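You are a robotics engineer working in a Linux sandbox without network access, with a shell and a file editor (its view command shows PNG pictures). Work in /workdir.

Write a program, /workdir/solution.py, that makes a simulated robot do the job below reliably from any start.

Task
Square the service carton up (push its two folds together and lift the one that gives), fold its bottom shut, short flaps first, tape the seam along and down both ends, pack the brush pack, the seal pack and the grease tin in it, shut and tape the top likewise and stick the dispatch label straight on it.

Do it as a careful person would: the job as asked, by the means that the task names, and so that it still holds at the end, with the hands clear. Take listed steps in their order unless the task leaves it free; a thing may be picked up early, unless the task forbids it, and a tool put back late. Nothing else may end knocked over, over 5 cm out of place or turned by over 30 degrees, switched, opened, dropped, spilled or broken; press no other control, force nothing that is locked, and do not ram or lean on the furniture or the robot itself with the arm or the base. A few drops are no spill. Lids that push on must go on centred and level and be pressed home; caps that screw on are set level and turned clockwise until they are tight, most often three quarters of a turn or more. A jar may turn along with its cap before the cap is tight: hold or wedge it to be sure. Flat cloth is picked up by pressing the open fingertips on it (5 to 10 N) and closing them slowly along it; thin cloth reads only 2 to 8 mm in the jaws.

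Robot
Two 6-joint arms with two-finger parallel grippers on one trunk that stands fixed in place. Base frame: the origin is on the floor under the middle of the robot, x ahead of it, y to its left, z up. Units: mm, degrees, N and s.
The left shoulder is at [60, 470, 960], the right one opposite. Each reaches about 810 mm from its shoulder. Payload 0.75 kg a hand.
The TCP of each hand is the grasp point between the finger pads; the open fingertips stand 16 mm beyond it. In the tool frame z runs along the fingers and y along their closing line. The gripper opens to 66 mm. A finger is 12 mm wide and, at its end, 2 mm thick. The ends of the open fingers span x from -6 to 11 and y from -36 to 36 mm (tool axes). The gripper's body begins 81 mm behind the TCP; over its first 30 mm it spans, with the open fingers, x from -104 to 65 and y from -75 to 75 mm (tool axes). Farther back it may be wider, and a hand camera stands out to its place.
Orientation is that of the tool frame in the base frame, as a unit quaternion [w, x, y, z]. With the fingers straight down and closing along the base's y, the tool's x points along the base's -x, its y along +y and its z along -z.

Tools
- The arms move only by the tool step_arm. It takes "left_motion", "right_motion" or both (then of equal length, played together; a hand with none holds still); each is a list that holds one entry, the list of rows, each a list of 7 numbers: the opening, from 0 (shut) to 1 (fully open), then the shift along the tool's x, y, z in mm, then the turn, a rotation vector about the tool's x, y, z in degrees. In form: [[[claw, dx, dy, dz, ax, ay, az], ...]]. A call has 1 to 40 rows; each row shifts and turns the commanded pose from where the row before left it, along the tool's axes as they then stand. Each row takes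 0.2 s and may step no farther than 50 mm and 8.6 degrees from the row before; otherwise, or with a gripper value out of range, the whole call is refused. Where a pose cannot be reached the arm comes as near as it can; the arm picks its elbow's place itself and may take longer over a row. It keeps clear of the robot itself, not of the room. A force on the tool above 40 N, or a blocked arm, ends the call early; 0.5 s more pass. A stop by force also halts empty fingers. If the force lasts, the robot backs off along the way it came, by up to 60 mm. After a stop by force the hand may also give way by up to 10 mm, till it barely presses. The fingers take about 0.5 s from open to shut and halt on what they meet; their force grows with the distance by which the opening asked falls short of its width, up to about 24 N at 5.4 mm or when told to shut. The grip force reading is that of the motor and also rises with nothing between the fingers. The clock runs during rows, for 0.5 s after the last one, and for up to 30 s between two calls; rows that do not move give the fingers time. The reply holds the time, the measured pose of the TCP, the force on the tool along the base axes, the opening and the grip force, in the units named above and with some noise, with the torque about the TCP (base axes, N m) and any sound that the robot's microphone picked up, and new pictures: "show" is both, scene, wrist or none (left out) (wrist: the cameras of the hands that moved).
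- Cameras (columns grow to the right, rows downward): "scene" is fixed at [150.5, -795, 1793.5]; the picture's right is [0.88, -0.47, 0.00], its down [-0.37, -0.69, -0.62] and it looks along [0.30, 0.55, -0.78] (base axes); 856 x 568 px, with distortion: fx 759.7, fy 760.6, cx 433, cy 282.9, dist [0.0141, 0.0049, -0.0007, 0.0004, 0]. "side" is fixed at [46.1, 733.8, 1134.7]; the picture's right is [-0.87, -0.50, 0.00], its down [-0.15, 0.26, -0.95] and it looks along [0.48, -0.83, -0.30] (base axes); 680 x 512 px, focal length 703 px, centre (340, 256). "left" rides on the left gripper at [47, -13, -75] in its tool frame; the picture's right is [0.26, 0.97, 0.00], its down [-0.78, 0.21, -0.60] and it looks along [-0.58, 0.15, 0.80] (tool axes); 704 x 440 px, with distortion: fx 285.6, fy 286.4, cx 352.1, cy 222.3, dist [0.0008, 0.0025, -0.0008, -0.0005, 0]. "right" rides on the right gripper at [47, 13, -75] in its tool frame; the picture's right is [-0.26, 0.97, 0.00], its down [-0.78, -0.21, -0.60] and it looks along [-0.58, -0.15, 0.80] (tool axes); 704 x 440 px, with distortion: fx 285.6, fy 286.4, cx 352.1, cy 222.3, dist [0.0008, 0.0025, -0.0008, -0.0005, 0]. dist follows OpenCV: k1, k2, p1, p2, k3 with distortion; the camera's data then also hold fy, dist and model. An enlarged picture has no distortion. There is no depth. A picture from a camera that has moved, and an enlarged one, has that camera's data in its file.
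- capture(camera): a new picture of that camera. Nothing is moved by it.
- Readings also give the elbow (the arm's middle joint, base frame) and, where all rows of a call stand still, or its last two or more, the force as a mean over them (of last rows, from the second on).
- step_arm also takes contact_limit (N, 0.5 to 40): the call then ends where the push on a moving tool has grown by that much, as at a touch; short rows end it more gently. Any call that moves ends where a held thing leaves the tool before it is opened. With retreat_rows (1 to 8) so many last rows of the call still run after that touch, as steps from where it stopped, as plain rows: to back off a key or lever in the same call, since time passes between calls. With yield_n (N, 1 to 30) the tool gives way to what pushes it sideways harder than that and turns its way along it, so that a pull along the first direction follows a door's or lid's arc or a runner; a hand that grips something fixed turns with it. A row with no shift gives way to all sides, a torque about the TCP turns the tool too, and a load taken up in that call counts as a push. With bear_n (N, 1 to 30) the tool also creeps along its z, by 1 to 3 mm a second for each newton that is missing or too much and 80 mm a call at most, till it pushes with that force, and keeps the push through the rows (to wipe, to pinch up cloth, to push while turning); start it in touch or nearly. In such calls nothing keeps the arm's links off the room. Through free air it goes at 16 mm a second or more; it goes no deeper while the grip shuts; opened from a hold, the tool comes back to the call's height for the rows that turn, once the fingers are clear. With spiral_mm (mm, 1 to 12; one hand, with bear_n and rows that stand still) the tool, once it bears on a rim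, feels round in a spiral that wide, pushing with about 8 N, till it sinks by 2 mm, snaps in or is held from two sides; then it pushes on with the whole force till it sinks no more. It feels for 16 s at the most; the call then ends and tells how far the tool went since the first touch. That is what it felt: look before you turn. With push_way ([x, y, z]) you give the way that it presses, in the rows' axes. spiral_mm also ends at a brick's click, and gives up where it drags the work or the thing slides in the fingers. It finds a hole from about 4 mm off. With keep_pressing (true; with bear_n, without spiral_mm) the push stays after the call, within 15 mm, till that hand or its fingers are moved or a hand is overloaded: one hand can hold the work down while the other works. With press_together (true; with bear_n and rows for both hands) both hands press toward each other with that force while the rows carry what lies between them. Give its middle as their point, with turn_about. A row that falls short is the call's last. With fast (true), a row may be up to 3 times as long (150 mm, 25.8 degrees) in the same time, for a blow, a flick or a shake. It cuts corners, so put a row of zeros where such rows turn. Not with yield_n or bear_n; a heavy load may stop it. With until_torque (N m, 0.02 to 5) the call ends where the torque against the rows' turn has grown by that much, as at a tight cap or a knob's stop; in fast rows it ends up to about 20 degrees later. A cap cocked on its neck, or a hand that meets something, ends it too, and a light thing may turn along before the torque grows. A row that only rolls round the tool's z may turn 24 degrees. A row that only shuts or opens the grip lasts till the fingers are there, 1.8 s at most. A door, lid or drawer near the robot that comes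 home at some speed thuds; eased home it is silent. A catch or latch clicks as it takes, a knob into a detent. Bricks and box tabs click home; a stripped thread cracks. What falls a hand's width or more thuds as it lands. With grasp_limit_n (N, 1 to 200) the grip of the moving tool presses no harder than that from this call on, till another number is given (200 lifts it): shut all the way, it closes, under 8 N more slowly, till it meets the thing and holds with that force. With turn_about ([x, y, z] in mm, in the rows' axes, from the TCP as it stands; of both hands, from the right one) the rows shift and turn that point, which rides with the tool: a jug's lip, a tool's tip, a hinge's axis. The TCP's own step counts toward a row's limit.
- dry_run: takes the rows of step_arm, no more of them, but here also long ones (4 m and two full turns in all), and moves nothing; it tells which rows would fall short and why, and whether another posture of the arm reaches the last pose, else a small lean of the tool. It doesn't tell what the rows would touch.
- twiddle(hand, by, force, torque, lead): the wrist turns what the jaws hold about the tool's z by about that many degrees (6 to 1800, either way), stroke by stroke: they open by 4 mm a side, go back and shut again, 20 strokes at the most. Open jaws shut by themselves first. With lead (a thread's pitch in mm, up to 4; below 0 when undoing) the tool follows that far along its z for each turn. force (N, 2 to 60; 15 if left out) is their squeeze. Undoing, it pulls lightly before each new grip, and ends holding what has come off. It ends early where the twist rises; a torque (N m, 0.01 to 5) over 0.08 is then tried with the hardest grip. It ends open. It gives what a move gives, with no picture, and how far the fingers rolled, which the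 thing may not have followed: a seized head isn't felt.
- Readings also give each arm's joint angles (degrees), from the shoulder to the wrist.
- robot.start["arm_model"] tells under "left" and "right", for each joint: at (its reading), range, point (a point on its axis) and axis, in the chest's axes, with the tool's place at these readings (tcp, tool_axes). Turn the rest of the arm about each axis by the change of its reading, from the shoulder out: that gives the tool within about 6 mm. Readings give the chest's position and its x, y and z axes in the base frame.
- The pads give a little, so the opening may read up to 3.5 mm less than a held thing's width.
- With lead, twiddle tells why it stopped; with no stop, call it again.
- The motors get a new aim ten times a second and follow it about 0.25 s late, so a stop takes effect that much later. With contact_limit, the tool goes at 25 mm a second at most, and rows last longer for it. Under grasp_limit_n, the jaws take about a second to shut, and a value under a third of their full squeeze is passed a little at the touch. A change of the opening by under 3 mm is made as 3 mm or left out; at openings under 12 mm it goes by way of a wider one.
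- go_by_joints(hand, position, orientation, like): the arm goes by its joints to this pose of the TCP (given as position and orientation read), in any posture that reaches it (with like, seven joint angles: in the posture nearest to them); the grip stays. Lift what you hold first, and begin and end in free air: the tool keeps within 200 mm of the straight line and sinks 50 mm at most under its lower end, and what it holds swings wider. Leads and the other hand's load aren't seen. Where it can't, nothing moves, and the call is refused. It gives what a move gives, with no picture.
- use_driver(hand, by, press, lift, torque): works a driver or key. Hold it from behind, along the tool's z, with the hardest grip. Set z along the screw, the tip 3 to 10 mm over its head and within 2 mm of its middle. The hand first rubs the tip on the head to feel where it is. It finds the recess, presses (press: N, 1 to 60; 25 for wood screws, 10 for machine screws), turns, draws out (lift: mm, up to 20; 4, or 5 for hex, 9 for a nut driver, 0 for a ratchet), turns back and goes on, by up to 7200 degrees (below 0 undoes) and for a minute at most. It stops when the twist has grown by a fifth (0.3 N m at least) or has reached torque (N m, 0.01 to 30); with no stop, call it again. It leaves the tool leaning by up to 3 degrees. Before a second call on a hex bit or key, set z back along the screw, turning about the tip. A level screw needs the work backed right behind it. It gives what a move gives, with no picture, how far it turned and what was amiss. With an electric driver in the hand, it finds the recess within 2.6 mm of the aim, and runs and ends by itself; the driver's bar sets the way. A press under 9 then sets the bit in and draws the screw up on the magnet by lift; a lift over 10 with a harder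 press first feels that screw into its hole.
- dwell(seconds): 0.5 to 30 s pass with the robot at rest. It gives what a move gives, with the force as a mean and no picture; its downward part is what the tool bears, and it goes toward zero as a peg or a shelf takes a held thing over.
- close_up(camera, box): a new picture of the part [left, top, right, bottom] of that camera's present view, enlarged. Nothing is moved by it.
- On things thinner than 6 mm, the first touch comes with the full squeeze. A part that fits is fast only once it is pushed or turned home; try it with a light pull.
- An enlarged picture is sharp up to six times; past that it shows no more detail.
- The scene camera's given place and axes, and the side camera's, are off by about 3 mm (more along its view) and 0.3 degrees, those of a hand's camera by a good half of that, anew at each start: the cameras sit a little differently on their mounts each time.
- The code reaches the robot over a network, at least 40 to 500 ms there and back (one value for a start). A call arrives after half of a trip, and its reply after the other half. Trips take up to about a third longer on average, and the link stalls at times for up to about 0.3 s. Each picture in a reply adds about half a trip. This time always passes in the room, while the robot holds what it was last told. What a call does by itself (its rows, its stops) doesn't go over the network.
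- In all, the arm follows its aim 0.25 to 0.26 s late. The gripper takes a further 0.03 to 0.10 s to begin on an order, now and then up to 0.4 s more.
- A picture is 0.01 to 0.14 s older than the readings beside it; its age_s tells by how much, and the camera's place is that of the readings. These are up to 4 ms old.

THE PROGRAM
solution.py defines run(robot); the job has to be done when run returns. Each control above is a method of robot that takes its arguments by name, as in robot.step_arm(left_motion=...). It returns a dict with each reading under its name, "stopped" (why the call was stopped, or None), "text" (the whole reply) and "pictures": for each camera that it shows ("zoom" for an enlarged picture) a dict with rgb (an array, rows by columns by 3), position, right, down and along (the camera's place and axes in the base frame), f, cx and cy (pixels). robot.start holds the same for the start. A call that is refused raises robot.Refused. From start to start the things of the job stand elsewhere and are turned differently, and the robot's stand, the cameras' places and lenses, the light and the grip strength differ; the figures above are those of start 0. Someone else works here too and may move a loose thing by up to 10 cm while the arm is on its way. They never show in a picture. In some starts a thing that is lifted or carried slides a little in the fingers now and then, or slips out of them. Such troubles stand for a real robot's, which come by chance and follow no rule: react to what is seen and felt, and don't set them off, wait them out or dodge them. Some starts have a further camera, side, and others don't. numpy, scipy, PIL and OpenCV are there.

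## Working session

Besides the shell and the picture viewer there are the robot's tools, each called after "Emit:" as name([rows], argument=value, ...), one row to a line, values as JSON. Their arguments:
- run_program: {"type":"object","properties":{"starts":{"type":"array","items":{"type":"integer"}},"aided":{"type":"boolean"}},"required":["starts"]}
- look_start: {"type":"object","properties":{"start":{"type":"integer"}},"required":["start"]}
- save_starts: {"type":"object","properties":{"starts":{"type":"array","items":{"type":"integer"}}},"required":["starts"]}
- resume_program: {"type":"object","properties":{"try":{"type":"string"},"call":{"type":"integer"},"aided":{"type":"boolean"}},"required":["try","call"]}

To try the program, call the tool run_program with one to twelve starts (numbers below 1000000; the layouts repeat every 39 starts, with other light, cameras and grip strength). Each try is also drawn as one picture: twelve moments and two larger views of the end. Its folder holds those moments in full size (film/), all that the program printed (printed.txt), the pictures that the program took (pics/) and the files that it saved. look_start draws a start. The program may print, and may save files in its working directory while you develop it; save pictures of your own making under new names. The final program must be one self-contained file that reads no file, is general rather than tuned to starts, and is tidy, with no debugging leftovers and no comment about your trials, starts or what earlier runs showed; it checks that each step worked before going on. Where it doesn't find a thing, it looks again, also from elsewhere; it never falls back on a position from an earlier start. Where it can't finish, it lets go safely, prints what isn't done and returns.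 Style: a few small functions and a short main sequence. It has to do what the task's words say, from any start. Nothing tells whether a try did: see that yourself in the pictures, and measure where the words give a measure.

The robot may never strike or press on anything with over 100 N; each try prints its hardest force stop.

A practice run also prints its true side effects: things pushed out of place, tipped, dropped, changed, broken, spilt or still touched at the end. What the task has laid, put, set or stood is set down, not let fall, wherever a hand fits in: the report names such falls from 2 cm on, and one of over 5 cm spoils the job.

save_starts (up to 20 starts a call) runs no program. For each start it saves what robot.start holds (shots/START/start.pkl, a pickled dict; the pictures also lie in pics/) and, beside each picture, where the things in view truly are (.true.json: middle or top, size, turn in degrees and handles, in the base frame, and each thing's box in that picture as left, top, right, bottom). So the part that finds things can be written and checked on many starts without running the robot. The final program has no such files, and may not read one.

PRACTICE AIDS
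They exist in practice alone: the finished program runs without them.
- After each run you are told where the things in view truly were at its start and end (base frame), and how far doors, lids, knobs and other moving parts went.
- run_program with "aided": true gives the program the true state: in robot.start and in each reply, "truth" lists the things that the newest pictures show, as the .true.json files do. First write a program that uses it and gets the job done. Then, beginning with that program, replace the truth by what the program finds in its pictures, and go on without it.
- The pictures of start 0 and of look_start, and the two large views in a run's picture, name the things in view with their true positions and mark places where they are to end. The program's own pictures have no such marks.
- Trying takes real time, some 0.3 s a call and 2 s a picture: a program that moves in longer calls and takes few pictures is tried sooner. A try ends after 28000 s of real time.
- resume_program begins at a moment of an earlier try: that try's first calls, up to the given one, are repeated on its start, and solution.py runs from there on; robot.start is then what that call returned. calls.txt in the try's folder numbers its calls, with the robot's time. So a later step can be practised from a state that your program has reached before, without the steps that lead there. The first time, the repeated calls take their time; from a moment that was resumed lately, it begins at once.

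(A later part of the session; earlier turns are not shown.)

```bash
cd /workdir && cat src/a_kin.py src/b_cam.py src/c_fit.py src/d_rig.py
```

```text
"""Erect, tape, pack, close and label the service carton."""
import itertools

import cv2
import numpy as np
from scipy.optimize import least_squares
from scipy.spatial.transform import Rotation

X, Y, Z = np.eye(3)
TABLE = 740.0


class Failed(Exception):
    """A step did not work and cannot be put right."""


# ---------------------------------------------------------------- geometry

def V(*a):
    return np.array(a, float)


def norm(v):
    return float(np.linalg.norm(v))


def unit(v):
    return v / norm(v)


def rot(v):
    return Rotation.from_rotvec(v, degrees=True).as_matrix()


def rotvec(R):
    return Rotation.from_matrix(R).as_rotvec(degrees=True)


def cs(a):
    return np.cos(np.radians(a)), np.sin(np.radians(a))


def az(a):
    return V(*cs(a), 0)


def bearing(v):
    return np.degrees(np.arctan2(v[1], v[0]))


def wrap(a, period=360):
    return (a + period / 2) % period - period / 2


def aim(a, tilt):
    """Direction that leans from straight down toward the bearing a."""
    c, s = cs(tilt)
    return s * az(a) - c * Z


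def tool(z, x=None, y=None):
    """Tool axes with the fingers along z, and x or y as near as possible to what is given."""
    z = unit(z)
    x = unit(np.cross(y, z) if x is None else x - z * (z @ x))
    return np.stack([x, np.cross(z, x), z], 1)


def tip(p, R, y=0):
    """Hand pose that puts the fingertip (y mm off the middle) at p."""
    return p - R @ V(2, y, 16), R


# ---------------------------------------------------------------- arm kinematics

SHOULDER = {"left": V(60, 470, 960), "right": V(60, -470, 960)}
LOW, HIGH = V(-175, -104, 2, -175, -105, -175), V(175, 70, 178, 175, 126, 175)
STIFFNESS = V(150, 250, 300, 79, 70, 10.4)      # N m / rad
FRICTION = V(.25, .85, .5, .25, .3, .25)        # degrees by which a moving joint trails
LINKS = [0 * X, V(60, 0, 300), 300 * X, 0 * X, 200 * X, 0 * X]


def chain(side, q):
    """Joint axes, joint points, and the pose of the TCP."""
    s = 1 if side == "right" else -1
    own = np.array([s * Z, Y, Y, s * X, Y, s * X])
    p, R, axes, points = SHOULDER[side], np.eye(3), [], []
    for a, turn, link in zip(own, rot(own * (q - V(0, 0, 90, 0, 0, 0))[:, None]), LINKS):
        axes.append(R @ a)
        points.append(p)
        R = R @ turn
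        p = p + R @ link
    return np.array(axes), np.array(points), p, np.stack([-R[:, 2], R[:, 1], R[:, 0]], 1)


def fk(side, q):
    return chain(side, q)[2:]


def ik(side, p, R, flip=False):
    """Joint angles for a pose; flip picks the wrist posture that is bent upward."""
    w = p - 200 * R[:, 2] - SHOULDER[side]
    bend = np.arccos(np.clip((w @ w - 305.9 ** 2 - 300 ** 2) / (2 * 305.9 * 300), -1, 1))
    lean = np.arctan2(norm(w[:2]), w[2]) - np.arctan2(300 * np.sin(bend), 305.9 + 300 * np.cos(bend))
    shoulder, elbow = np.degrees(lean) - 11.31, np.degrees(bend) + 11.31
    M = (rot(Z * bearing(w)) @ rot(Y * (shoulder + elbow - 90))).T @ np.stack([R[:, 2], R[:, 1], -R[:, 0]], 1)
    roll, pitch, twist = np.degrees([np.arctan2(M[1, 0], -M[2, 0]), np.arccos(np.clip(M[0, 0], -1, 1)),
                                     np.arctan2(M[0, 1], M[0, 2])])
    if flip:
        roll, pitch, twist = wrap(roll + 180), -pitch, wrap(twist + 180)
    s = 1 if side == "right" else -1
    return V(s * bearing(w), shoulder, elbow, s * roll, pitch, s * twist)


def ik_near(side, p, R, q0):
    both = [q0 + wrap(ik(side, p, R, flip) - q0) for flip in (False, True)]
    return min(both, key=lambda q: np.abs(q - q0).sum())


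def slack(q):
    """Degrees left to the nearest joint limit or to the stretched elbow."""
    return min((q - LOW).min(), (HIGH - q).min(), q[2] - 22)


def ease(q):
    """Like slack, but the wrist's straight posture, which rows cannot pass, counts as a limit too."""
    return min(slack(q), abs(q[4]) - 3)


def shifted(side, q, error, p, R):
    """Where a frame on the hand truly is; error holds the joints' offsets (6) and the shoulder's (3)."""
    (p0, R0), (p1, R1) = fk(side, q), fk(side, q + error[:6])
    M = R1 @ R0.T
    return p1 + error[6:] + M @ (p - p0), M @ R


# ---------------------------------------------------------------- cameras

class View:
    """A picture with its camera; q holds the joint readings if it rides on a hand."""

    def __init__(self, name, pic, q=None):
        self.name, self.q, self.rgb = name, q, np.ascontiguousarray(pic["rgb"])
        self.K = np.array([[pic["f"], 0, pic["cx"]], [0, pic.get("fy", pic["f"]), pic["cy"]], [0, 0, 1]])
        self.dist = V(*pic.get("dist", [0] * 5))
        self.given = V(*pic["position"]), np.stack([pic["right"], pic["down"], pic["along"]], 1)
        self.p, self.R = self.given
        self.log = np.log(cv2.GaussianBlur(np.float32(self.rgb), (0, 0), .7) + 12)

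    def correct(self, errors):
        """errors[name]: turn (3) and shift (3) of the camera on its mount, then the arm's errors."""
        (p, R), e = self.given, errors[self.name]
        p, R = p + R @ e[3:6], R @ rot(e[:3])
        self.p, self.R = (p, R) if self.q is None else shifted(self.name, self.q, e[6:], p, R)
        self.wood = errors.get(self.name + " wood")
        return self

    def project(self, P):
        d = (P - self.p) @ self.R
        z = np.maximum(d[..., 2], 1)
        x, y = np.clip(d[..., 0] / z, -3, 3), np.clip(d[..., 1] / z, -3, 3)
        k1, k2, p1, p2, k3 = self.dist
        r = np.minimum(x * x + y * y, 2.5)
        s = 1 + r * (k1 + r * (k2 + r * k3))
        x, y = x * s + 2 * p1 * x * y + p2 * (r + 2 * x * x), y * s + p1 * (r + 2 * y * y) + 2 * p2 * x * y
        return np.stack([x * self.K[0, 0] + self.K[0, 2], y * self.K[1, 1] + self.K[1, 2]], -1)

    def rays(self, uv):
        """Directions of pixels in the camera's own axes."""
        n = cv2.undistortPoints(np.float64(uv).reshape(-1, 1, 2), self.K, self.dist).reshape(-1, 2)
        return np.c_[n, np.ones(len(n))]

    def on_plane(self, uv, z):
        d = self.rays(uv) @ self.R.T
        return self.p + d * (z - self.p[2]) / d[:, 2:]


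def match_features(views):
    """Rows (view i, view j, ray in i, ray in j) of points that two views share."""
    sift, found, rows = cv2.SIFT_create(1200, contrastThreshold=.02), [], []
    for v in views:
        grey = cv2.cvtColor(v.rgb, cv2.COLOR_RGB2GRAY)
        lit = cv2.blur(grey, (9, 9)) > .33 * np.percentile(grey, 85)
        points, d = sift.detectAndCompute(grey, lit.astype(np.uint8))
        found.append((v.rays([k.pt for k in points]), np.sqrt(d / d.sum(1, keepdims=True))))
    for i, j in itertools.combinations(range(len(views)), 2):
        pairs = cv2.BFMatcher().knnMatch(found[i][1], found[j][1], 2)
        m = np.array([(a.queryIdx, a.trainIdx) for a, b in pairs if a.distance < .72 * b.distance])
        if len(m) < 15 or norm(views[i].p - views[j].p) < 40:
            continue
        a, b = found[i][0][m[:, 0]], found[j][0][m[:, 1]]
        good = cv2.findEssentialMat(a[:, :2], b[:, :2], np.eye(3), cv2.RANSAC, .999, .003)[1]
        good = np.flatnonzero(good) if good is not None else []
        if len(good) >= 15:
            rows += [(i, j, *a[k], *b[k]) for k in good[::len(good) // 30 + 1]]
    return np.array(rows)


def calibrate(views):
    """Joint offsets and camera mount errors that make the rays to shared points meet."""
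    m = match_features(views)
    if len(m) < 300:
        raise Failed("the cameras see too little to calibrate the arms")
    i, j = m[:, :2].T.astype(int)
    hand = [.12] * 3 + [1.2] * 3 + [1, .7, .7, 2.5, 2.5, 2.5] + [5, 2, 2]
    spread = V(*hand, *hand, *[.25] * 3, 2.5, 2.5, 5)

    def errors(x):
        return dict(zip(("left", "right", "scene"), np.split(x * spread, [15, 30])))

    def residual(x, scale):
        e = errors(x)
        p, R = map(np.array, zip(*[(v.correct(e).p, v.R) for v in views]))
        a, b = np.einsum("nij,nj->ni", R[i], m[:, 2:5]), np.einsum("nij,nj->ni", R[j], m[:, 5:])
        na, nb = np.cross(p[i] - p[j], a), np.cross(p[i] - p[j], b)
        r = 286 * (na * b).sum(1) / np.sqrt((na * na + nb * nb).sum(1)) / scale
        return np.r_[np.sign(r) * np.sqrt(np.log1p(r * r)) * .7, x]

    x = np.zeros(len(spread))
    for scale in (8, 2, .6):
        x = least_squares(residual, x, args=(scale,), max_nfev=15).x
    return errors(x)


# ---------------------------------------------------------------- fitting shapes to pictures

def colours(view, P):
    """Log colour that the view shows at the points P; nan outside the picture."""
    uv = np.float32(view.project(P)).reshape(-1, P.shape[-2], 2)
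    found = [cv2.remap(view.log, part[..., 0], part[..., 1], cv2.INTER_LINEAR, borderValue=[np.nan] * 3)
             for part in np.array_split(uv, len(uv) // 30000 + 1)]
    return np.concatenate(found).reshape(P.shape)


def hidden(eye, P, faces):
    """Which of the points lie behind one of the parallelograms."""
    o, a, b = faces[:, 0], faces[:, 1] - faces[:, 0], faces[:, 3] - faces[:, 0]
    n = np.cross(a, b)
    d = eye - P
    far = np.linalg.norm(d, axis=1)[:, None]
    t = ((o * n).sum(1) - P @ n.T) / (d @ n.T + 1e-9)
    hit = P[:, None] + t[..., None] * d[:, None] - o
    nn = (n * n).sum(1)
    i, j = (np.cross(hit, b) * n).sum(2) / nn, (np.cross(a, hit) * n).sum(2) / nn
    return ((t * far > 6) & (t < 1) & (np.minimum(i, j) > .01) & (np.maximum(i, j) < .99)).any(1)


def fit_edges(views, model, x, spread, reach=36):
    """Parameters near x that lay the model's edges on edges in the views, and the share of them that is seen.

    model(x) gives its edges (n, 2, 3) and the faces (m, 4, 3) that may hide them."""
    x0, x, spread, rng = V(*x), V(*x), V(*spread), np.random.default_rng(0)
    ends = model(x)[0]
    cuts = [np.arange(4, norm(b - a) - 3, 8) / norm(b - a) for a, b in ends]
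    which, part = np.repeat(np.arange(len(ends)), list(map(len, cuts))), np.concatenate(cuts)[:, None]

    def points(x):
        e = model(x)[0][which]
        return e[:, 0] * (1 - part) + e[:, 1] * part

    for width, blurs in ((1, (5, 4, 3, 3, 2, 2, 1.5, 1.5)), (.25, (1.5, 1.2, 1, 1, .7, .7))):
        P, (ends, faces) = points(x), model(x)
        along = ends[which, 1] - ends[which, 0]
        along /= np.linalg.norm(along, axis=1)[:, None]
        moves = np.array([(points(x + d * .1) - P) * 10 for d in np.diag(spread)])
        profiles, gains = [], []
        for v in views:
            across = np.cross(along, P - v.p)
            across /= np.linalg.norm(across, axis=1)[:, None]
            grid = (P[:, None, None] + along[:, None, None] * V(-4, -2, 0, 2, 4)[:, None, None]
                    + across[:, None, None] * np.arange(-reach - 1, reach + 2)[:, None])
            c = colours(v, grid).mean(1)
            step = c[:, 2:] - c[:, :-2]
            grey = step.mean(2, keepdims=True)
            g = (grey[..., 0] ** 2 + 4 * ((step - grey) ** 2).sum(2)) / .08 ** 2
            seen = ~hidden(v.p, P, faces) & np.isfinite(g[:, reach]) & ((P - v.p) @ v.R[:, 2] > 30)
            profiles.append(np.nan_to_num(g / (1 + g))[seen])
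            gains.append((moves * across).sum(2)[:, seen])
        profiles, gains = np.float32(np.concatenate(profiles)), np.float32(np.concatenate(gains, 1))
        if len(profiles) < 20:
            return x, 0.0
        profiles -= cv2.blur(profiles, (15, 1)) * .7
        mean, cov, rows = 0 * x, np.eye(len(x)) * width ** 2, np.arange(len(profiles))
        for blur in blurs:
            soft = cv2.GaussianBlur(profiles, (0, 1), blur, borderType=cv2.BORDER_CONSTANT) * max(1, blur) ** .5
            tries = rng.multivariate_normal(mean, cov, 1200)
            at = np.clip(np.float32(tries) @ gains + reach + .5, 0, 2 * reach).astype(int)
            score = soft[rows, at].sum(1) - .5 * ((tries + (x - x0) / spread) ** 2).sum(1)
            best = tries[np.argsort(score)[-40:]]
            mean, cov = best.mean(0), np.cov(best.T) * 1.5 + np.eye(len(x)) * 1e-4
        x = x + mean * spread
    at = np.clip(mean @ gains + reach + .5, 0, 2 * reach).astype(int)
    return x, float((cv2.dilate(profiles, np.ones((1, 3)))[rows, at] > .15).mean())


def sheet(o, a, b):
    """Corners of the parallelogram that a and b span from o."""
    return np.array([o, o + a, o + a + b, o + b])


def outlined(faces):
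    faces = np.array(faces)
    return np.stack([faces, np.roll(faces, -1, 1)], 2).reshape(-1, 2, 3), faces


# ---------------------------------------------------------------- the robot

OTHER = {"left": "right", "right": "left"}
DOWN = tool(-Z, x=-X)
PARK = V(-75, -25, 115, 0, 80, 0)
HOVER = 1050        # a hand at this height passes over everything


class Arm:
    """What is known of one arm. Poses are true ones: its errors are taken out on the way to the robot."""

    def __init__(self, side):
        self.side, self.error, self.opening = side, np.zeros(9), 66
        self.lag, self.push = np.zeros(6), np.zeros(3)
        self.taken_at = None        # the joint angles with which it took what it holds

    def read(self, reply):
        w, *xyz = reply[self.side + "_orientation"]
        self.reading = ik_near(self.side, V(*reply[self.side + "_position"]), Rotation.from_quat([*xyz, w]).as_matrix(),
                               np.delete(reply[self.side + "_joint angles"], 2))
        self.width = reply[self.side + "_width"]
        self.p, self.R = self.place(self.reading + self.error[:6])

    def place(self, q):
        p, R = fk(self.side, q)
        return p + self.error[6:], R

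    def solve(self, p, R, flip=None):
        """Joint angles for a pose; unless flip is given, in the wrist's plain posture if that has room."""
        q = ik(self.side, p - self.error[6:], R, flip)
        if flip is None and (abs(q[3]) > 130 or abs(q[5]) > 167):
            return max(q, self.solve(p, R, True), key=lambda q: -np.abs(q[3::2]).max())
        return q

    def reaches(self, p, R, flip=None, margin=4):
        wrist = (p - 200 * R[:, 2] - SHOULDER[self.side])[:2]
        return ease(self.solve(p, R, flip)) > margin and norm(wrist) > 200

    def ease_along(self, poses, flip):
        """The least ease of the joints on the way through these poses."""
        joints = [self.solve(*poses[0][:2], flip)]
        for p, R, *_ in poses[1:]:
            joints.append(ik_near(self.side, p - self.error[6:], R, joints[-1]))
        return min(map(ease, joints))

    def bring(self, q, goal, point=0 * Z):
        """Joint angles with the wrist's ones as in q that have a point of the hand at the goal, or as near as may be."""
        q = q.copy()
        for _ in range(6):
            axes, points, p, R = chain(self.side, q)
            p = p + R @ point
            step = np.linalg.solve(np.cross(axes, p - points)[:3].T, goal - self.error[6:] - p)
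            q[:3] += np.clip(np.degrees(step), -8, 8)
            q[2] = max(q[2], 24)
        return q

    def ascent(self, q, height):
        """Joint angles that take the hand up from q, unturned unless the wrist would get into trouble."""
        (p, R), joints = self.place(q), [q]
        while p[2] < height - 1:
            p, last = V(*p[:2], min(p[2] + 15, height)), joints[-1]
            while ik(self.side, p - self.error[6:], R)[2] < min(30, last[2]):
                p = p + 2 * unit((SHOULDER[self.side] - p + 200 * R[:, 2]) * V(1, 1, 0))
            q = ik_near(self.side, p - self.error[6:], R, last)
            if ease(q) < min(ease(last), 7) or np.abs(q - last).max() > 10 or q[4] * last[4] < 0:
                q = self.bring(last, p)
                R = self.place(q)[1]
            joints.append(q)
        return joints

    def anchor(self):
        """Take the place where the arm has got to as the one it was sent to."""
        self.q = self.reading + self.error[:6]
        self.sent = self.command()

    def command(self):
        """Pose to ask for, so that the soft, rubbing joints reach q and press with the push."""
        axes, points, p, _ = chain(self.side, self.q)
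        give = np.degrees(np.cross(axes, p - points) @ self.push / 1000 / STIFFNESS)
        return fk(self.side, self.q - self.error[:6] + self.lag + give)

    def row(self, p, R, push):
        q = ik_near(self.side, p - self.error[6:], R, self.q)
        if slack(q) < -6 or np.abs(q - self.q).max() > 40:
            raise Failed(f"the {self.side} arm cannot reach {p.round()}")
        self.lag = np.clip(self.lag + (q - self.q) * FRICTION / .12, -FRICTION, FRICTION)
        self.q, self.push = q, push
        (p0, R0), (p1, R1) = self.sent, self.command()
        shift, turn = R0.T @ (p1 - p0), rotvec(R0.T @ R1)
        shift, turn = shift * min(1, 49.5 / (norm(shift) + 1e-9)), turn * min(1, 8.5 / (norm(turn) + 1e-9))
        self.sent = p0 + R0 @ shift, R0 @ rot(turn)
        return [float(v) for v in (min(self.opening / 66, 1), *shift, *turn)]


class Rig:
    """The two arms and their cameras."""

    def __init__(self, robot):
        self.robot, self.heard = robot, ""
        self.errors = {"left": np.zeros(15), "right": np.zeros(15), "scene": np.zeros(6)}
        self.arms = {side: Arm(side) for side in SHOULDER}
        self.left, self.right = self.arms["left"], self.arms["right"]
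        self.scene = View("scene", robot.capture(camera="scene")["pictures"]["scene"])
        self.reply = robot.start
        self.set_errors(self.errors)

    def set_errors(self, errors):
        self.errors = errors
        self.scene.correct(errors)
        for side, arm in self.arms.items():
            arm.error = errors[side][6:]
            arm.read(self.reply)
            arm.anchor()

    def call(self, name, **arguments):
        try:
            self.reply = getattr(self.robot, name)(**arguments)
        except self.robot.Refused as refusal:
            raise Failed(f"a move was refused: {refusal}")
        self.heard += "".join(line for line in self.reply["text"].splitlines() if "heard" in line)
        for arm in self.arms.values():
            arm.read(self.reply)
        return self.reply["stopped"] or ("out of reach" if "out of reach" in self.reply["text"] else None)

    def move(self, speed=150, turn=40, touching=False, left=None, right=None, **options):
        """Go through goals (p, R, push in N, opening in mm; the last two may be left out), both hands in step.

        Tells why it stopped early, if it did."""
        paths = {arm: path if isinstance(path, list) else [path]
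                 for arm, path in ((self.left, left), (self.right, right)) if path is not None}
        rows = {arm: [] for arm in paths}
        for arm in paths:
            if not touching and not arm.push.any():
                arm.anchor()
        for goals in zip(*paths.values()):
            legs = []
            for arm, (p, R, *rest) in zip(paths, goals):
                p0, R0 = arm.place(arm.q)
                push, arm.opening = rest + [0 * Z, arm.opening][len(rest):]
                legs.append((arm, p0, p - p0, R0, rotvec(R0.T @ R), arm.push, push - arm.push))
            n = int(max(max(norm(dp) / min(speed / 5, 28), norm(dr) / min(turn / 5, 6), norm(df) / 4)
                        for _, _, dp, _, dr, _, df in legs)) + 1
            for k in np.arange(1, n + 1) / n:
                for arm, p0, dp, R0, dr, f0, df in legs:
                    rows[arm].append(arm.row(p0 + k * dp, R0 @ rot(k * dr), f0 + k * df))
        for i in range(0, len(rows[arm]), 40):
            stopped = self.call("step_arm", **{a.side + "_motion": [r[i:i + 40]] for a, r in rows.items()}, **options)
            if stopped:
                for arm in paths:
                    arm.lag, arm.push = np.zeros(6), np.zeros(3)
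                    arm.anchor()
                return stopped

    def go(self, *arguments, **options):
        """A move that has to run to its end."""
        stopped = self.move(*arguments, **options)
        if stopped:
            raise Failed(f"a move was stopped: {stopped}")

    def grip(self, arm, width, force=200):
        arm.opening = width
        self.call("step_arm", **{arm.side + "_motion": [[[width / 66, 0, 0, 0, 0, 0, 0]] * 5]}, grasp_limit_n=force)

    def release(self, arm, by):
        arm.taken_at = None
        self.grip(arm, min(66, arm.width + by))

    def trace(self, arm, joints, speed=150):
        self.go(speed, **{arm.side: [arm.place(q) for q in joints]})

    def follow(self, arm, joints, speed=250):
        """Go through joint angles; where the wrist passes its straight posture, it has to hop by its joints."""
        bent = [q for q in joints if abs(q[4]) > 7 or q is joints[-1]]
        before = [q for q in bent if q[4] * arm.q[4] > 0]
        if before:
            self.trace(arm, before, speed)
        if len(before) < len(bent):
            q = bent[len(before)] - arm.error[:6]
            p, R = fk(arm.side, q)
            self.call("go_by_joints", hand=arm.side, position=p.tolist(), like=np.insert(q, 2, 0).tolist(),
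                      orientation=np.roll(Rotation.from_matrix(R).as_quat(), 1).tolist())
            arm.lag = np.zeros(6)
            self.trace(arm, bent[len(before):], speed)

    def swing(self, arm, goal, speed=250):
        """Go to these joint angles by the shortest way, with the hand held up on the way."""
        start, climb, joints = arm.reading + arm.error[:6], arm.place(goal)[0][2] - arm.p[2], []
        for k in np.linspace(0, 1, int(np.abs(goal - start).max() / 3) + 2)[1:]:
            q = start + k * (goal - start)
            while arm.place(q)[0][2] < arm.p[2] + k * climb - 1:
                q[1] -= .2
            joints.append(q)
        self.follow(arm, joints, speed)

    def park(self, *arms):
        for arm in arms:
            if np.abs(arm.q - PARK).max() > 5:
                self.rise(arm)
                self.swing(arm, PARK)

    def rise(self, arm, height=HOVER, speed=150):
        if arm.p[2] < height - 10:
            self.trace(arm, arm.ascent(arm.reading + arm.error[:6], height)[1:], speed)

    def hover(self, arm, p, R, flip=None, height=HOVER):
        """Take the hand up, over, and down to a pose in the open."""
        self.rise(arm, height)
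        way = arm.ascent(arm.solve(p, R, flip), height)[::-1]
        self.swing(arm, way[0])
        self.trace(arm, way)
        if norm(arm.p - p) > 5:
            self.go(**{arm.side: (p, R)})

    def touch(self, arm, p, R, depth=14):
        """Go down through a pose till the hand meets something; tells how far above the pose that was."""
        self.go(**{arm.side: (p + 14 * Z, R)}, speed=80)
        if not self.move(25, contact_limit=10, **{arm.side: (p - depth * Z, R)}):
            raise Failed(f"the {arm.side} hand touched nothing")
        return arm.p[2] - p[2]

    def view(self, arm):
        """A picture from the hand's camera."""
        self.call("dwell", seconds=.5)
        picture = self.robot.capture(camera=arm.side)["pictures"][arm.side]
        return View(arm.side, picture, arm.reading).correct(self.errors)

    def overview(self, centre=None, size=500):
        """A picture from the fixed camera, enlarged about a point if one is given."""
        if centre is None:
            return View("scene", self.robot.capture(camera="scene")["pictures"]["scene"]).correct(self.errors)
        frame = V(*self.scene.rgb.shape[1::-1])
        half = frame * min(.5, size * self.scene.K[0, 0] / norm(centre - self.scene.p) / frame[1] / 2)
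        middle = np.clip(self.scene.project(centre), half, frame - half)
        box = [int(v) for v in (*(middle - half), *(middle + half))]
        return View("scene", self.robot.close_up(camera="scene", box=box)["pictures"]["zoom"]).correct(self.errors)


def eye(place, target, roll=0):
    """Hand pose that has its camera at that place, with the target in view beyond the fingers."""
    R = tool(target - place, x=-X) @ rot(Z * roll) @ rot(Y * 25)
    return place - R @ V(47, 0, -75), R
```

```bash
cd /workdir && cat src/e_things.py src/f_survey.py src/g_carton.py src/h_site.py
```

```text
# ---------------------------------------------------------------- finding the things

def top_view(views, z, likeness, centre, half):
    """How like the wanted colour each point of a level square is (4 mm a pixel), and the points."""
    steps = np.arange(-half, half, 4.)
    P = V(*centre[:2], z) + steps[:, None, None] * X + steps[:, None] * Y
    seen = []
    for v in views:
        c = colours(v, P) - v.wood
        usable = (c.max(2) > -.95) & ((P - v.p) @ v.R[:, 2] > 30)
        seen.append(np.where(usable, likeness(c[..., 0] - c[..., 1], c[..., 1] - c[..., 2], c.max(2)), np.nan))
    count = np.isfinite(seen).sum(0)
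    return np.float32(np.nansum(seen, 0) / (count + .3)), P


def ramp(value, low, high):
    return np.clip((value - low) / (high - low), 0, 1)


def oblong(length, width, x=0, y=0):
    return V(x, y, 0) + sheet(V(-length, -width, 0) / 2, length * X, width * Y)


def ring(radius, x=0, y=0):
    return V(x, y, 0) + radius * np.array([az(a) for a in np.linspace(0, 360, int(radius * .6), False)])


def level(polygon, z):
    return np.stack([polygon, np.roll(polygon, -1, 0)], 1) + z * Z


def solid(polygon, low, high):
    sides = [sheet(a, b - a, (high - low) * Z) for a, b in level(polygon, low)]
    return np.array(sides + [polygon + high * Z])


def placed(points, pose):
    """Points of a thing, with the thing at (x, y, bearing) on the table."""
    return points @ rot(Z * pose[2]).T + V(pose[0], pose[1], TABLE)


class Kind:
    """How a thing looks from above: patches of its colour at a height, its edges, and the room that it takes."""

    def __init__(self, name, likeness, height, patches, period, blocks, edges=None):
        self.name, self.likeness, self.height, self.patches = name, likeness, height, patches
        self.period, self.blocks = period, blocks
        self.faces = np.concatenate([solid(oblong(*b[:4]), 0, b[4]) for b in blocks]) if edges is None else np.zeros((0, 4, 3))
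        self.edges = outlined(self.faces)[0] if edges is None else np.concatenate(edges)

    def model(self, pose):
        return placed(self.edges, pose), placed(self.faces, pose)

    def find(self, views, low, high):
        """The thing's (x, y, bearing) if it shows with its middle between two corners, else None."""
        low, high = V(*low), V(*high)
        like, P = top_view(views, TABLE + self.height, self.likeness, (low + high) / 2, max(high - low) / 2 + 240)
        allowed = ((P[..., :2] > low) & (P[..., :2] < high)).all(2)
        r, best = int(np.abs(np.concatenate(self.patches)).max() * 1.42 / 4) + 6, (0,)
        for angle in np.arange(-self.period / 2, self.period / 2, 4):
            inside = np.zeros((2 * r + 1, 2 * r + 1), np.float32)
            for patch in self.patches:
                cv2.fillPoly(inside, [np.int32(placed(patch, (0, 0, angle))[:, 1::-1] * 4 + 16 * r)], 1, shift=4)
            around = cv2.dilate(inside, np.ones((9, 9))) - inside
            score = cv2.filter2D(like, -1, inside / inside.sum() - around / around.sum(), borderType=cv2.BORDER_CONSTANT) * allowed
            best = max(best, (score.max(), *P.reshape(-1, 3)[score.argmax(), :2], angle))
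        if best[0] < .25:
            return None
        pose = fit_edges(views, self.model, best[1:], (4, 4, 3), reach=16)[0]
        return V(*pose[:2], wrap(pose[2], self.period))


def red(warm, yellow, bright):
    return ramp(warm, .3, .6)


def green(warm, yellow, bright):
    return ramp(-warm, .25, .5)


def lemon(warm, yellow, bright):
    return ramp(yellow, .25, .5) * ramp(-warm, -.2, -.1)


def brown(warm, yellow, bright):
    return ramp(warm + .3 * yellow, .04, .1) * ramp(-warm, -.3, -.2) * ramp(-yellow, -.35, -.25)


def white(warm, yellow, bright):
    return ramp(-yellow, .12, .25) * ramp(bright, .2, .45) * ramp(-warm, -.1, 0)


def pale(warm, yellow, bright):
    return ramp(-yellow, .12, .22) * ramp(bright, -.5, -.3) * ramp(-warm, -.1, 0)


BRUSH = Kind("brush pack", red, 27, [oblong(80, 45)], 180, [(80, 45, 0, 0, 30)])
SEAL = Kind("seal pack", green, 24, [oblong(70, 52)], 180, [(70, 52, 0, 0, 26)])
TIN = Kind("grease tin", lemon, 30, [ring(25)], 1, [(46, 46, 0, 0, 34)], [level(ring(25), 34)])
LABEL = Kind("dispatch label", white, 75, [oblong(114, 76)], 180, [(118, 120, 26, 0, 75), (114, 76, 0, 0, 75)],
             [level(oblong(114, 76), 75)])
STUCK = Kind("label", white, 108, [oblong(114, 76)], 180, [], [level(oblong(114, 76), 108)])
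GUN = Kind("tape gun", red, 48, [oblong(130, 24, -88, -17.5), ring(37, 35.5, 7.5)], 360,
           [(130, 24, -88, -17.5, 46), (104, 104, 35.5, 7.5, 58), (80, 60, 114, -33, 56)],
           [level(ring(55, 35.5, 7.5), 53), level(ring(38, 35.5, 7.5), 53), level(oblong(130, 22, -88, -17.5), 42)])
FLAT = Kind("flat carton", brown, 9, [oblong(370, 250)], 180, [(370, 252, 0, 0, 12)],
            [level(oblong(370, 250), 9), level(oblong(370, 98), 9)[::2]])
LEAFLET = Kind("leaflet", pale, 2, [oblong(90, 420)], 90, [(160, 420, 35, 0, 20), (130, 420, 50, 0, 265)],
               [level(oblong(90, 420), 2)[3:]])
PACKS = SEAL, BRUSH, TIN


def wood_tone(views):
    """Colour of the bare table top in these views, all of one camera."""
    P = V(320, -700, TABLE) + np.arange(0, 380, 6)[:, None, None] * X + np.arange(0, 1030, 6)[:, None] * Y
    c = np.concatenate([colours(v, P).reshape(-1, 3) for v in views])
    c = c[c[:, 0] - c[:, 2] > .25]
    return np.median(c[c[:, 1] > np.median(c[:, 1])], 0)


def table_corner(views):
    """x of the table's near edge and y of its left end."""
    like, P = top_view(views, TABLE, lambda warm, yellow, bright: ramp(warm + yellow, -.3, -.15), (560, 120), 400)
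    edge = np.argmax(np.median(like[:, :110], 1) > .5)
    return P[edge, 0, 0], P[0, np.flatnonzero(np.median(like[edge:edge + 90], 0) > .5)[-1], 1]


LOOKS = {   # camera place, point of the table that it looks at, roll
    "left": [((330, 330, 1110), (480, 260), 0), ((370, 200, 1100), (440, 100), 70), ((260, 120, 1040), (720, -100), 80),
             ((350, 60, 1090), (560, -120), 0), ((300, 20, 1120), (380, -80), -60), ((400, 130, 1060), (680, -60), -80),
             ((250, 230, 1090), (640, 20), -30), ((330, 200, 1030), (560, 60), 20)],
    "right": [((330, -560, 1110), (500, -560), 0), ((400, -420, 1100), (460, -400), -70),
              ((260, -330, 1040), (720, -150), -80), ((380, -150, 1090), (560, -50), 0), ((300, -80, 1120), (380, -50), 60),
              ((400, -260, 1060), (680, -100), 80), ((250, -400, 1090), (640, -200), 30), ((330, -220, 1030), (560, -120), -20)]}


def look_around(rig, shift):
    """Pictures of the whole table from both hands, which also serve to calibrate the arms."""
    rig.park(rig.left, rig.right)
    views = [rig.overview()]
    for side, arm in rig.arms.items():
        for place, target, roll in LOOKS[side]:
            rig.swing(arm, arm.solve(*eye(V(*place) - shift * X, V(*target, TABLE), roll + shift / 2)))
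            views.append(rig.view(arm))
        rig.park(arm)
    errors = calibrate(views)
    for name in list(errors):
        errors[name + " wood"] = wood_tone([v.correct(errors) for v in views if v.name == name])
    rig.set_errors(errors)
    return [v.correct(rig.errors) for v in views]


def view_from_above(rig, arm, point, side=0):
    """A picture of a place from a hand that stays raised beside it; side turns the stand about the place."""
    out, height = unit((SHOULDER[arm.side] - point) * V(1, 1, 0)), max(1120, point[2] + 260)
    stands = (eye(V(*(point + back * rot(Z * side * k) @ out)[:2], height), point, roll)
              for k in (1, .7, .4, 0) for back in (*range(130, 500, 20), 60, 1) for roll in (0, 40, -40, 80, -80))
    rig.rise(arm)
    rig.swing(arm, next((arm.solve(*pose) for pose in stands if arm.reaches(*pose, False, 8)), arm.q))
    return rig.view(arm)


def hand_points(p, R, width=0):
    """Points on the outside of a hand: fingers, rail, the two cameras and the motor."""
    w = width / 2
    parts = [((-6, 10), (w + 2,), (-16,)), ((-10, 13), (w + 9,), (0,)), ((-14, 16), (w + 16,), (15,)),
             ((-24, 25), (w + 30,), (50,)), ((-28, 25), (0, 40, 75), (65, 95)), ((-104, -65), (22,), (90, 130)),
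             ((65,), (30,), (65, 90)), ((-25, 25), (25,), (150, 200))]
    points = [(x, s * y, -b) for part in parts for x, y, b in itertools.product(*part) for s in (1, -1)]
    return p + np.array(points) @ R.T


def distance(points, pose, blocks):
    """Least distance from the points to the blocks (length, width, x, y, height) of a thing at that pose."""
    own, b = (points - V(*pose[:2], TABLE)) @ rot(Z * pose[2]), np.array(blocks, float)
    out = np.dstack([np.abs(own[:, None, :2] - b[:, 2:4]) - b[:, :2] / 2, own[:, None, 2] - b[:, 4]])
    return (np.linalg.norm(np.maximum(out, 0), axis=2) + np.minimum(out.max(2), 0)).min()


def patch(pose, length, width, z=5):
    """Points that cover an oblong on the table."""
    grid = itertools.product(np.linspace(-.5, .5, int(length / 25) + 2), np.linspace(-.5, .5, int(width / 25) + 2))
    return placed(np.array([(length * i, width * j, z) for i, j in grid]), pose)


class Bench:
    """Where the things lie on the table. The carton is first among them, then a lying tube, then an upright box."""

    REGIONS = {GUN: ((250, -900), (750, -330)), LEAFLET: ((570, -450), (900, 0)), FLAT: ((220, -550), (750, 0))}

    def __init__(self, views):
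        (self.edge, self.end), self.at = table_corner(views), {}
        self.tube = self.box = None
        for kind in (GUN, LEAFLET, FLAT, LABEL, *PACKS):
            self.at[kind] = kind.find(views, *self.REGIONS.get(kind, ((200, -300), (750, 500))))
            if self.at[kind] is None:
                raise Failed(f"the {kind.name} is not to be seen")

    def locate(self, rig, kind, *arms):
        """Look at a thing again, since it may have been moved; if it does not show, look from other sides too."""
        point, views = V(*self.at[kind][:2], TABLE + kind.height), []
        for side, span in ((0, 125), (50, 200), (-50, 350)):
            views += [rig.overview(point, 2 * span + 250)] + [view_from_above(rig, arm, point, side) for arm in arms]
            pose = kind.find(views, point[:2] - span, point[:2] + span)
            if pose is not None:
                self.at[kind] = pose
                return pose
        raise Failed(f"the {kind.name} is not to be seen")

    def confirm(self, rig, kind, arm):
        """With the hand just before a thing, make sure that it has not been moved while the arm was on its way."""
        was, pose = self.at[kind][:2], (arm.p, arm.R, arm.q[4] < 0)
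        now = kind.find([rig.view(arm), rig.overview(V(*was, TABLE), 550)], was - 125, was + 125)
        if now is not None and norm(now[:2] - was) > 15:
            if norm(self.locate(rig, kind, arm)[:2] - was) > 9:
                raise Failed(f"the {kind.name} has been moved")
            rig.hover(arm, *pose)

    def gap(self, points, kinds=(GUN, LEAFLET, LABEL)):
        """Least distance from the points to these things and to the robot's own slab."""
        return min([distance(points, (0, 0, 0), [(360, 1300, 0, 0, 93)])]
                   + [distance(points, self.at[k], k.blocks) for k in kinds if k in self.at])

    def in_the_way(self, points, margin):
        return {k for k in PACKS if k in self.at and distance(points, self.at[k], k.blocks) < margin}


def survey(rig):
    """Find everything; if something does not show, look again from other places."""
    for shift in (0, 30):
        try:
            return Bench(look_around(rig, shift))
        except Failed as trouble:
            print(f"{trouble}; looking again")
    return Bench(look_around(rig, 60))


# ---------------------------------------------------------------- the carton

ON_FLAPS, ON_BOTTOM = 177, 105      # height of the upper creases, with the lower flaps open or shut
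FLAPS = "near", "left", "far", "right"


def carton_faces(shear, upper, lower):
    """Walls and flaps about the carton's middle: x along the seam, z along the tube. Flaps at None are left out."""
    side = az(shear) * 75
    corners = [110 * X + side, 110 * X - side, -110 * X - side, -110 * X + side]
    faces = []
    for i, a in enumerate(corners):
        along, half = corners[(i + 1) % 4] - a, 51 if i % 2 else 47
        faces.append(sheet(a - half * Z, along, 2 * half * Z))
        for up, angle in ((Z, upper[i]), (-Z, lower[i])):
            if angle is not None:
                c, s = cs(angle)
                slit = unit(along) * (2 if i % 2 else 4)
                faces.append(sheet(a + half * up + slit, along - 2 * slit, 75 * (c * up + s * np.cross(unit(along), Z))))
    return np.array(faces)


class Box:
    """The upright carton. u runs along its seam toward the robot, l across it to the left, z up from the creases."""

    def __init__(self, pose, height, shear=90, flaps=(0, 0, 0, 0), views=()):
        self.pose, self.height, self.shear, self.flaps = V(*pose), height, shear, dict(zip(FLAPS, flaps))
        self.u, self.heading, self.views = az(pose[2]), pose[2], views
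        self.l = np.cross(self.u, Z)
        self.roll, self.grip = (180, -34 * Z) if height == ON_FLAPS else (0, 34 * Z)      # see squeezing

    def at(self, u=0, l=0, z=0):
        return V(*self.pose[:2], TABLE + self.height + z) + u * self.u + l * self.l

    def crease(self, flap):
        """Middle of a flap's crease, and the level direction in which the flap shuts."""
        side = rot(Z * self.shear) @ self.u
        return {"near": (self.at(108.5, 0, -4), np.cross(side, -Z)), "far": (self.at(-108.5, 0, -4), np.cross(side, Z)),
                "left": (self.at() - 73.5 * side, -self.l), "right": (self.at() + 73.5 * side, self.l)}[flap]

    def model(self, x):
        """x: place, heading, shear and the four flaps' angles."""
        covered = min(self.flaps["left"], self.flaps["right"]) > 60
        upper = [None if covered and i % 2 == 0 else a for i, a in enumerate(x[4:])]
        faces = carton_faces(x[3], upper, [0 if self.height == ON_FLAPS else None] * 4)
        return outlined(placed(faces + (self.height - 51) * Z, x))

    def shows(self, kind):
        """Whether a pack's colour shows on the carton's floor in the views that the carton was measured in."""
        like, P = top_view([v for v in self.views if v.name != "scene"], TABLE + kind.height, kind.likeness, self.at(), 140)
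        inside = (np.abs((P - self.at()) @ np.stack([self.u, self.l], 1)) < (105, 70)).all(2)
        return 16 * like[inside].sum() > 400

    def room(self):
        return [(self.pose, [(232, 216, 0, 0, 180)])]

    def state(self):
        return V(*self.pose, self.shear, *self.flaps.values())


def lying(x):
    """Edges and faces of the open tube on its long wall; x: middle of that wall, its bearing, the walls' angle."""
    c, s = cs(x[3])
    faces = carton_faces(x[3], [0] * 4, [0] * 4) @ np.array([X, Z, -Y]) + V(75 * c, 0, 75 * s + 2)
    return outlined(placed(faces, x))


def search(views, model, guess, spread, good=.68):
    """Fit a model near the guess; if little of it is seen there, try all round."""
    best = fit_edges(views, model, guess, spread)
    for radius, count, turns in ((30, 3, (-16, 0, 16)), (80, 9, (0,))):
        if best[1] < good:
            shifts = [np.pad(radius * az(a) + turn * Z, (0, len(guess) - 3))
                      for a in np.linspace(0, 360, count, False) for turn in turns]
            best = max([best] + [fit_edges(views, model, guess + s, spread) for s in shifts], key=lambda fit: fit[1])
    return best


def look_at_box(rig, bench, *arms):
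    """Measure the upright carton anew, with the fixed camera and with these hands, which are left raised."""
    box, views = bench.box, []
    for arm in arms:
        rig.rise(arm)
    for sides in ((0,) if len(arms) > 1 else (-75, 0), (45, -40)):
        views += [view_from_above(rig, arm, box.at(0, 0, -20), side) for arm in arms for side in sides]
        views.append(rig.overview(box.at(0, 0, -30), 480))
        x, share = search(views, box.model, box.state(), (12, 12, 4, 4 if box.height == ON_FLAPS else .3, 8, 8, 8, 8))
        if share > .5:
            bench.box = Box(x[:3], box.height, x[3], x[4:], views)
            return bench.box
    raise Failed("the carton is not to be seen upright")


# ---------------------------------------------------------------- poses at the upright carton

ROLLER, GRIP = V(135.5, -50.5, 0), V(-38, -17.5, -8)       # in the tape gun's own axes


def gun_axes(box, lean):
    return rot(box.l * -lean) @ np.stack([-Z, -box.u, -box.l], 1)


def gun_hold(askew=0):
    """The hand's axes in those of the gun, whose handle may sit askew in the jaws by some degrees."""
    return rot(Z * -askew / 2) @ rot(Y * (-37 - askew)) @ DOWN


def gun_pose(box, s, z, lean, push=0 * Z, askew=0):
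    """Hand pose that has the gun's roller over the seam at s, z, with the handle leant toward the robot."""
    G = gun_axes(box, lean)
    return box.at(s, 0, z) + G @ (GRIP - ROLLER), G @ gun_hold(askew), push


def holding(box, turn=-35, force=0, tilt=43, u=19, l=24, z=0):
    """The open left hand on the shut long flaps, its far finger at u, l; as it stands, one finger is on each flap."""
    R = tool(aim(box.heading - 180 + turn, tilt), x=-Z)
    return *tip(box.at(u, l, z + 7), R, 34), -force * Z


def aside(box, force=0, z=0):
    """The left hand on the left long flap alone, out of the tape gun's way."""
    return holding(box, -80, force, 45, -20, 62, z)


def squeezing(pose, roll, grip, lift=0, away=0, force=0):
    """Both open hands on the carton's long sides; it stands upright at roll 0, and on its top flaps at 180.

    Only the ends of the finger pads hold on card, so the hands stay nearly square to the sides."""
    M, (c, s) = rot(Z * pose[2]) @ rot(Y * roll), cs(roll)
    middle = V(*pose[:2], TABLE + 111 * abs(s) + max(54 * c, -126 * c) + lift) + M @ grip
    up = M[:, 2] * np.sign(grip[2])
    return [(*tip(middle + (79 + away) * out, tool(-out - .14 * up, x=-up)), -force * out) for out in (-M[:, 1], M[:, 1])]


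def squeezing_room(rig, bench, pose, roll, grip, *kinds):
    """Least room, in degrees and millimetres, that the arms have in this hold."""
    rooms = []
    for arm, (p, R, _) in zip(rig.arms.values(), squeezing(pose, roll, grip, away=8)):
        wrist = p - 200 * R[:, 2] - SHOULDER[arm.side]
        rooms += [slack(arm.solve(p, R, True)), (norm(wrist[:2]) - 160) / 3, bench.gap(hand_points(p, R, 66), *kinds)]
    return min(rooms)


def site_score(rig, bench, box):
    """How much room the arms have, in degrees and millimetres, to shut, tape and turn the carton at this place."""
    near = gun_pose(box, 112, -36, near_lean(box))[:2]
    joints = [rig.left.solve(*holding(box)[:2]), rig.left.solve(*aside(box)[:2]), rig.right.solve(*near, True),
              *(rig.right.solve(*gun_pose(box, s, z, -3)[:2], False) for s, z in ((-145, 30), (104, 13)))]
    gun = box.at(-140, 0, -46) + (GUN.faces.reshape(-1, 3) - 29 * Z - ROLLER) @ gun_axes(box, 0).T
    return min(*map(ease, joints), bench.gap(np.r_[patch(box.pose, 220, 150), gun]) - 8, bench.gap(hand_points(*near)) + 10,
               max(squeezing_room(rig, bench, box.pose, box.roll, box.grip + off * X) for off in (-50, 0, 50)),
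               box.pose[0] - bench.edge - 85)


def near_lean(box):
    return 76 if box.height == ON_FLAPS else 69


def choose_site(rig, bench, height, leftmost=-130):
    """The best place and heading for the upright carton."""
    poses = itertools.product(range(330, 431, 15), range(leftmost, -221, -15), (155, 162, 169))
    return max((Box(pose, height) for pose in poses), key=lambda box: site_score(rig, bench, box)).pose
```

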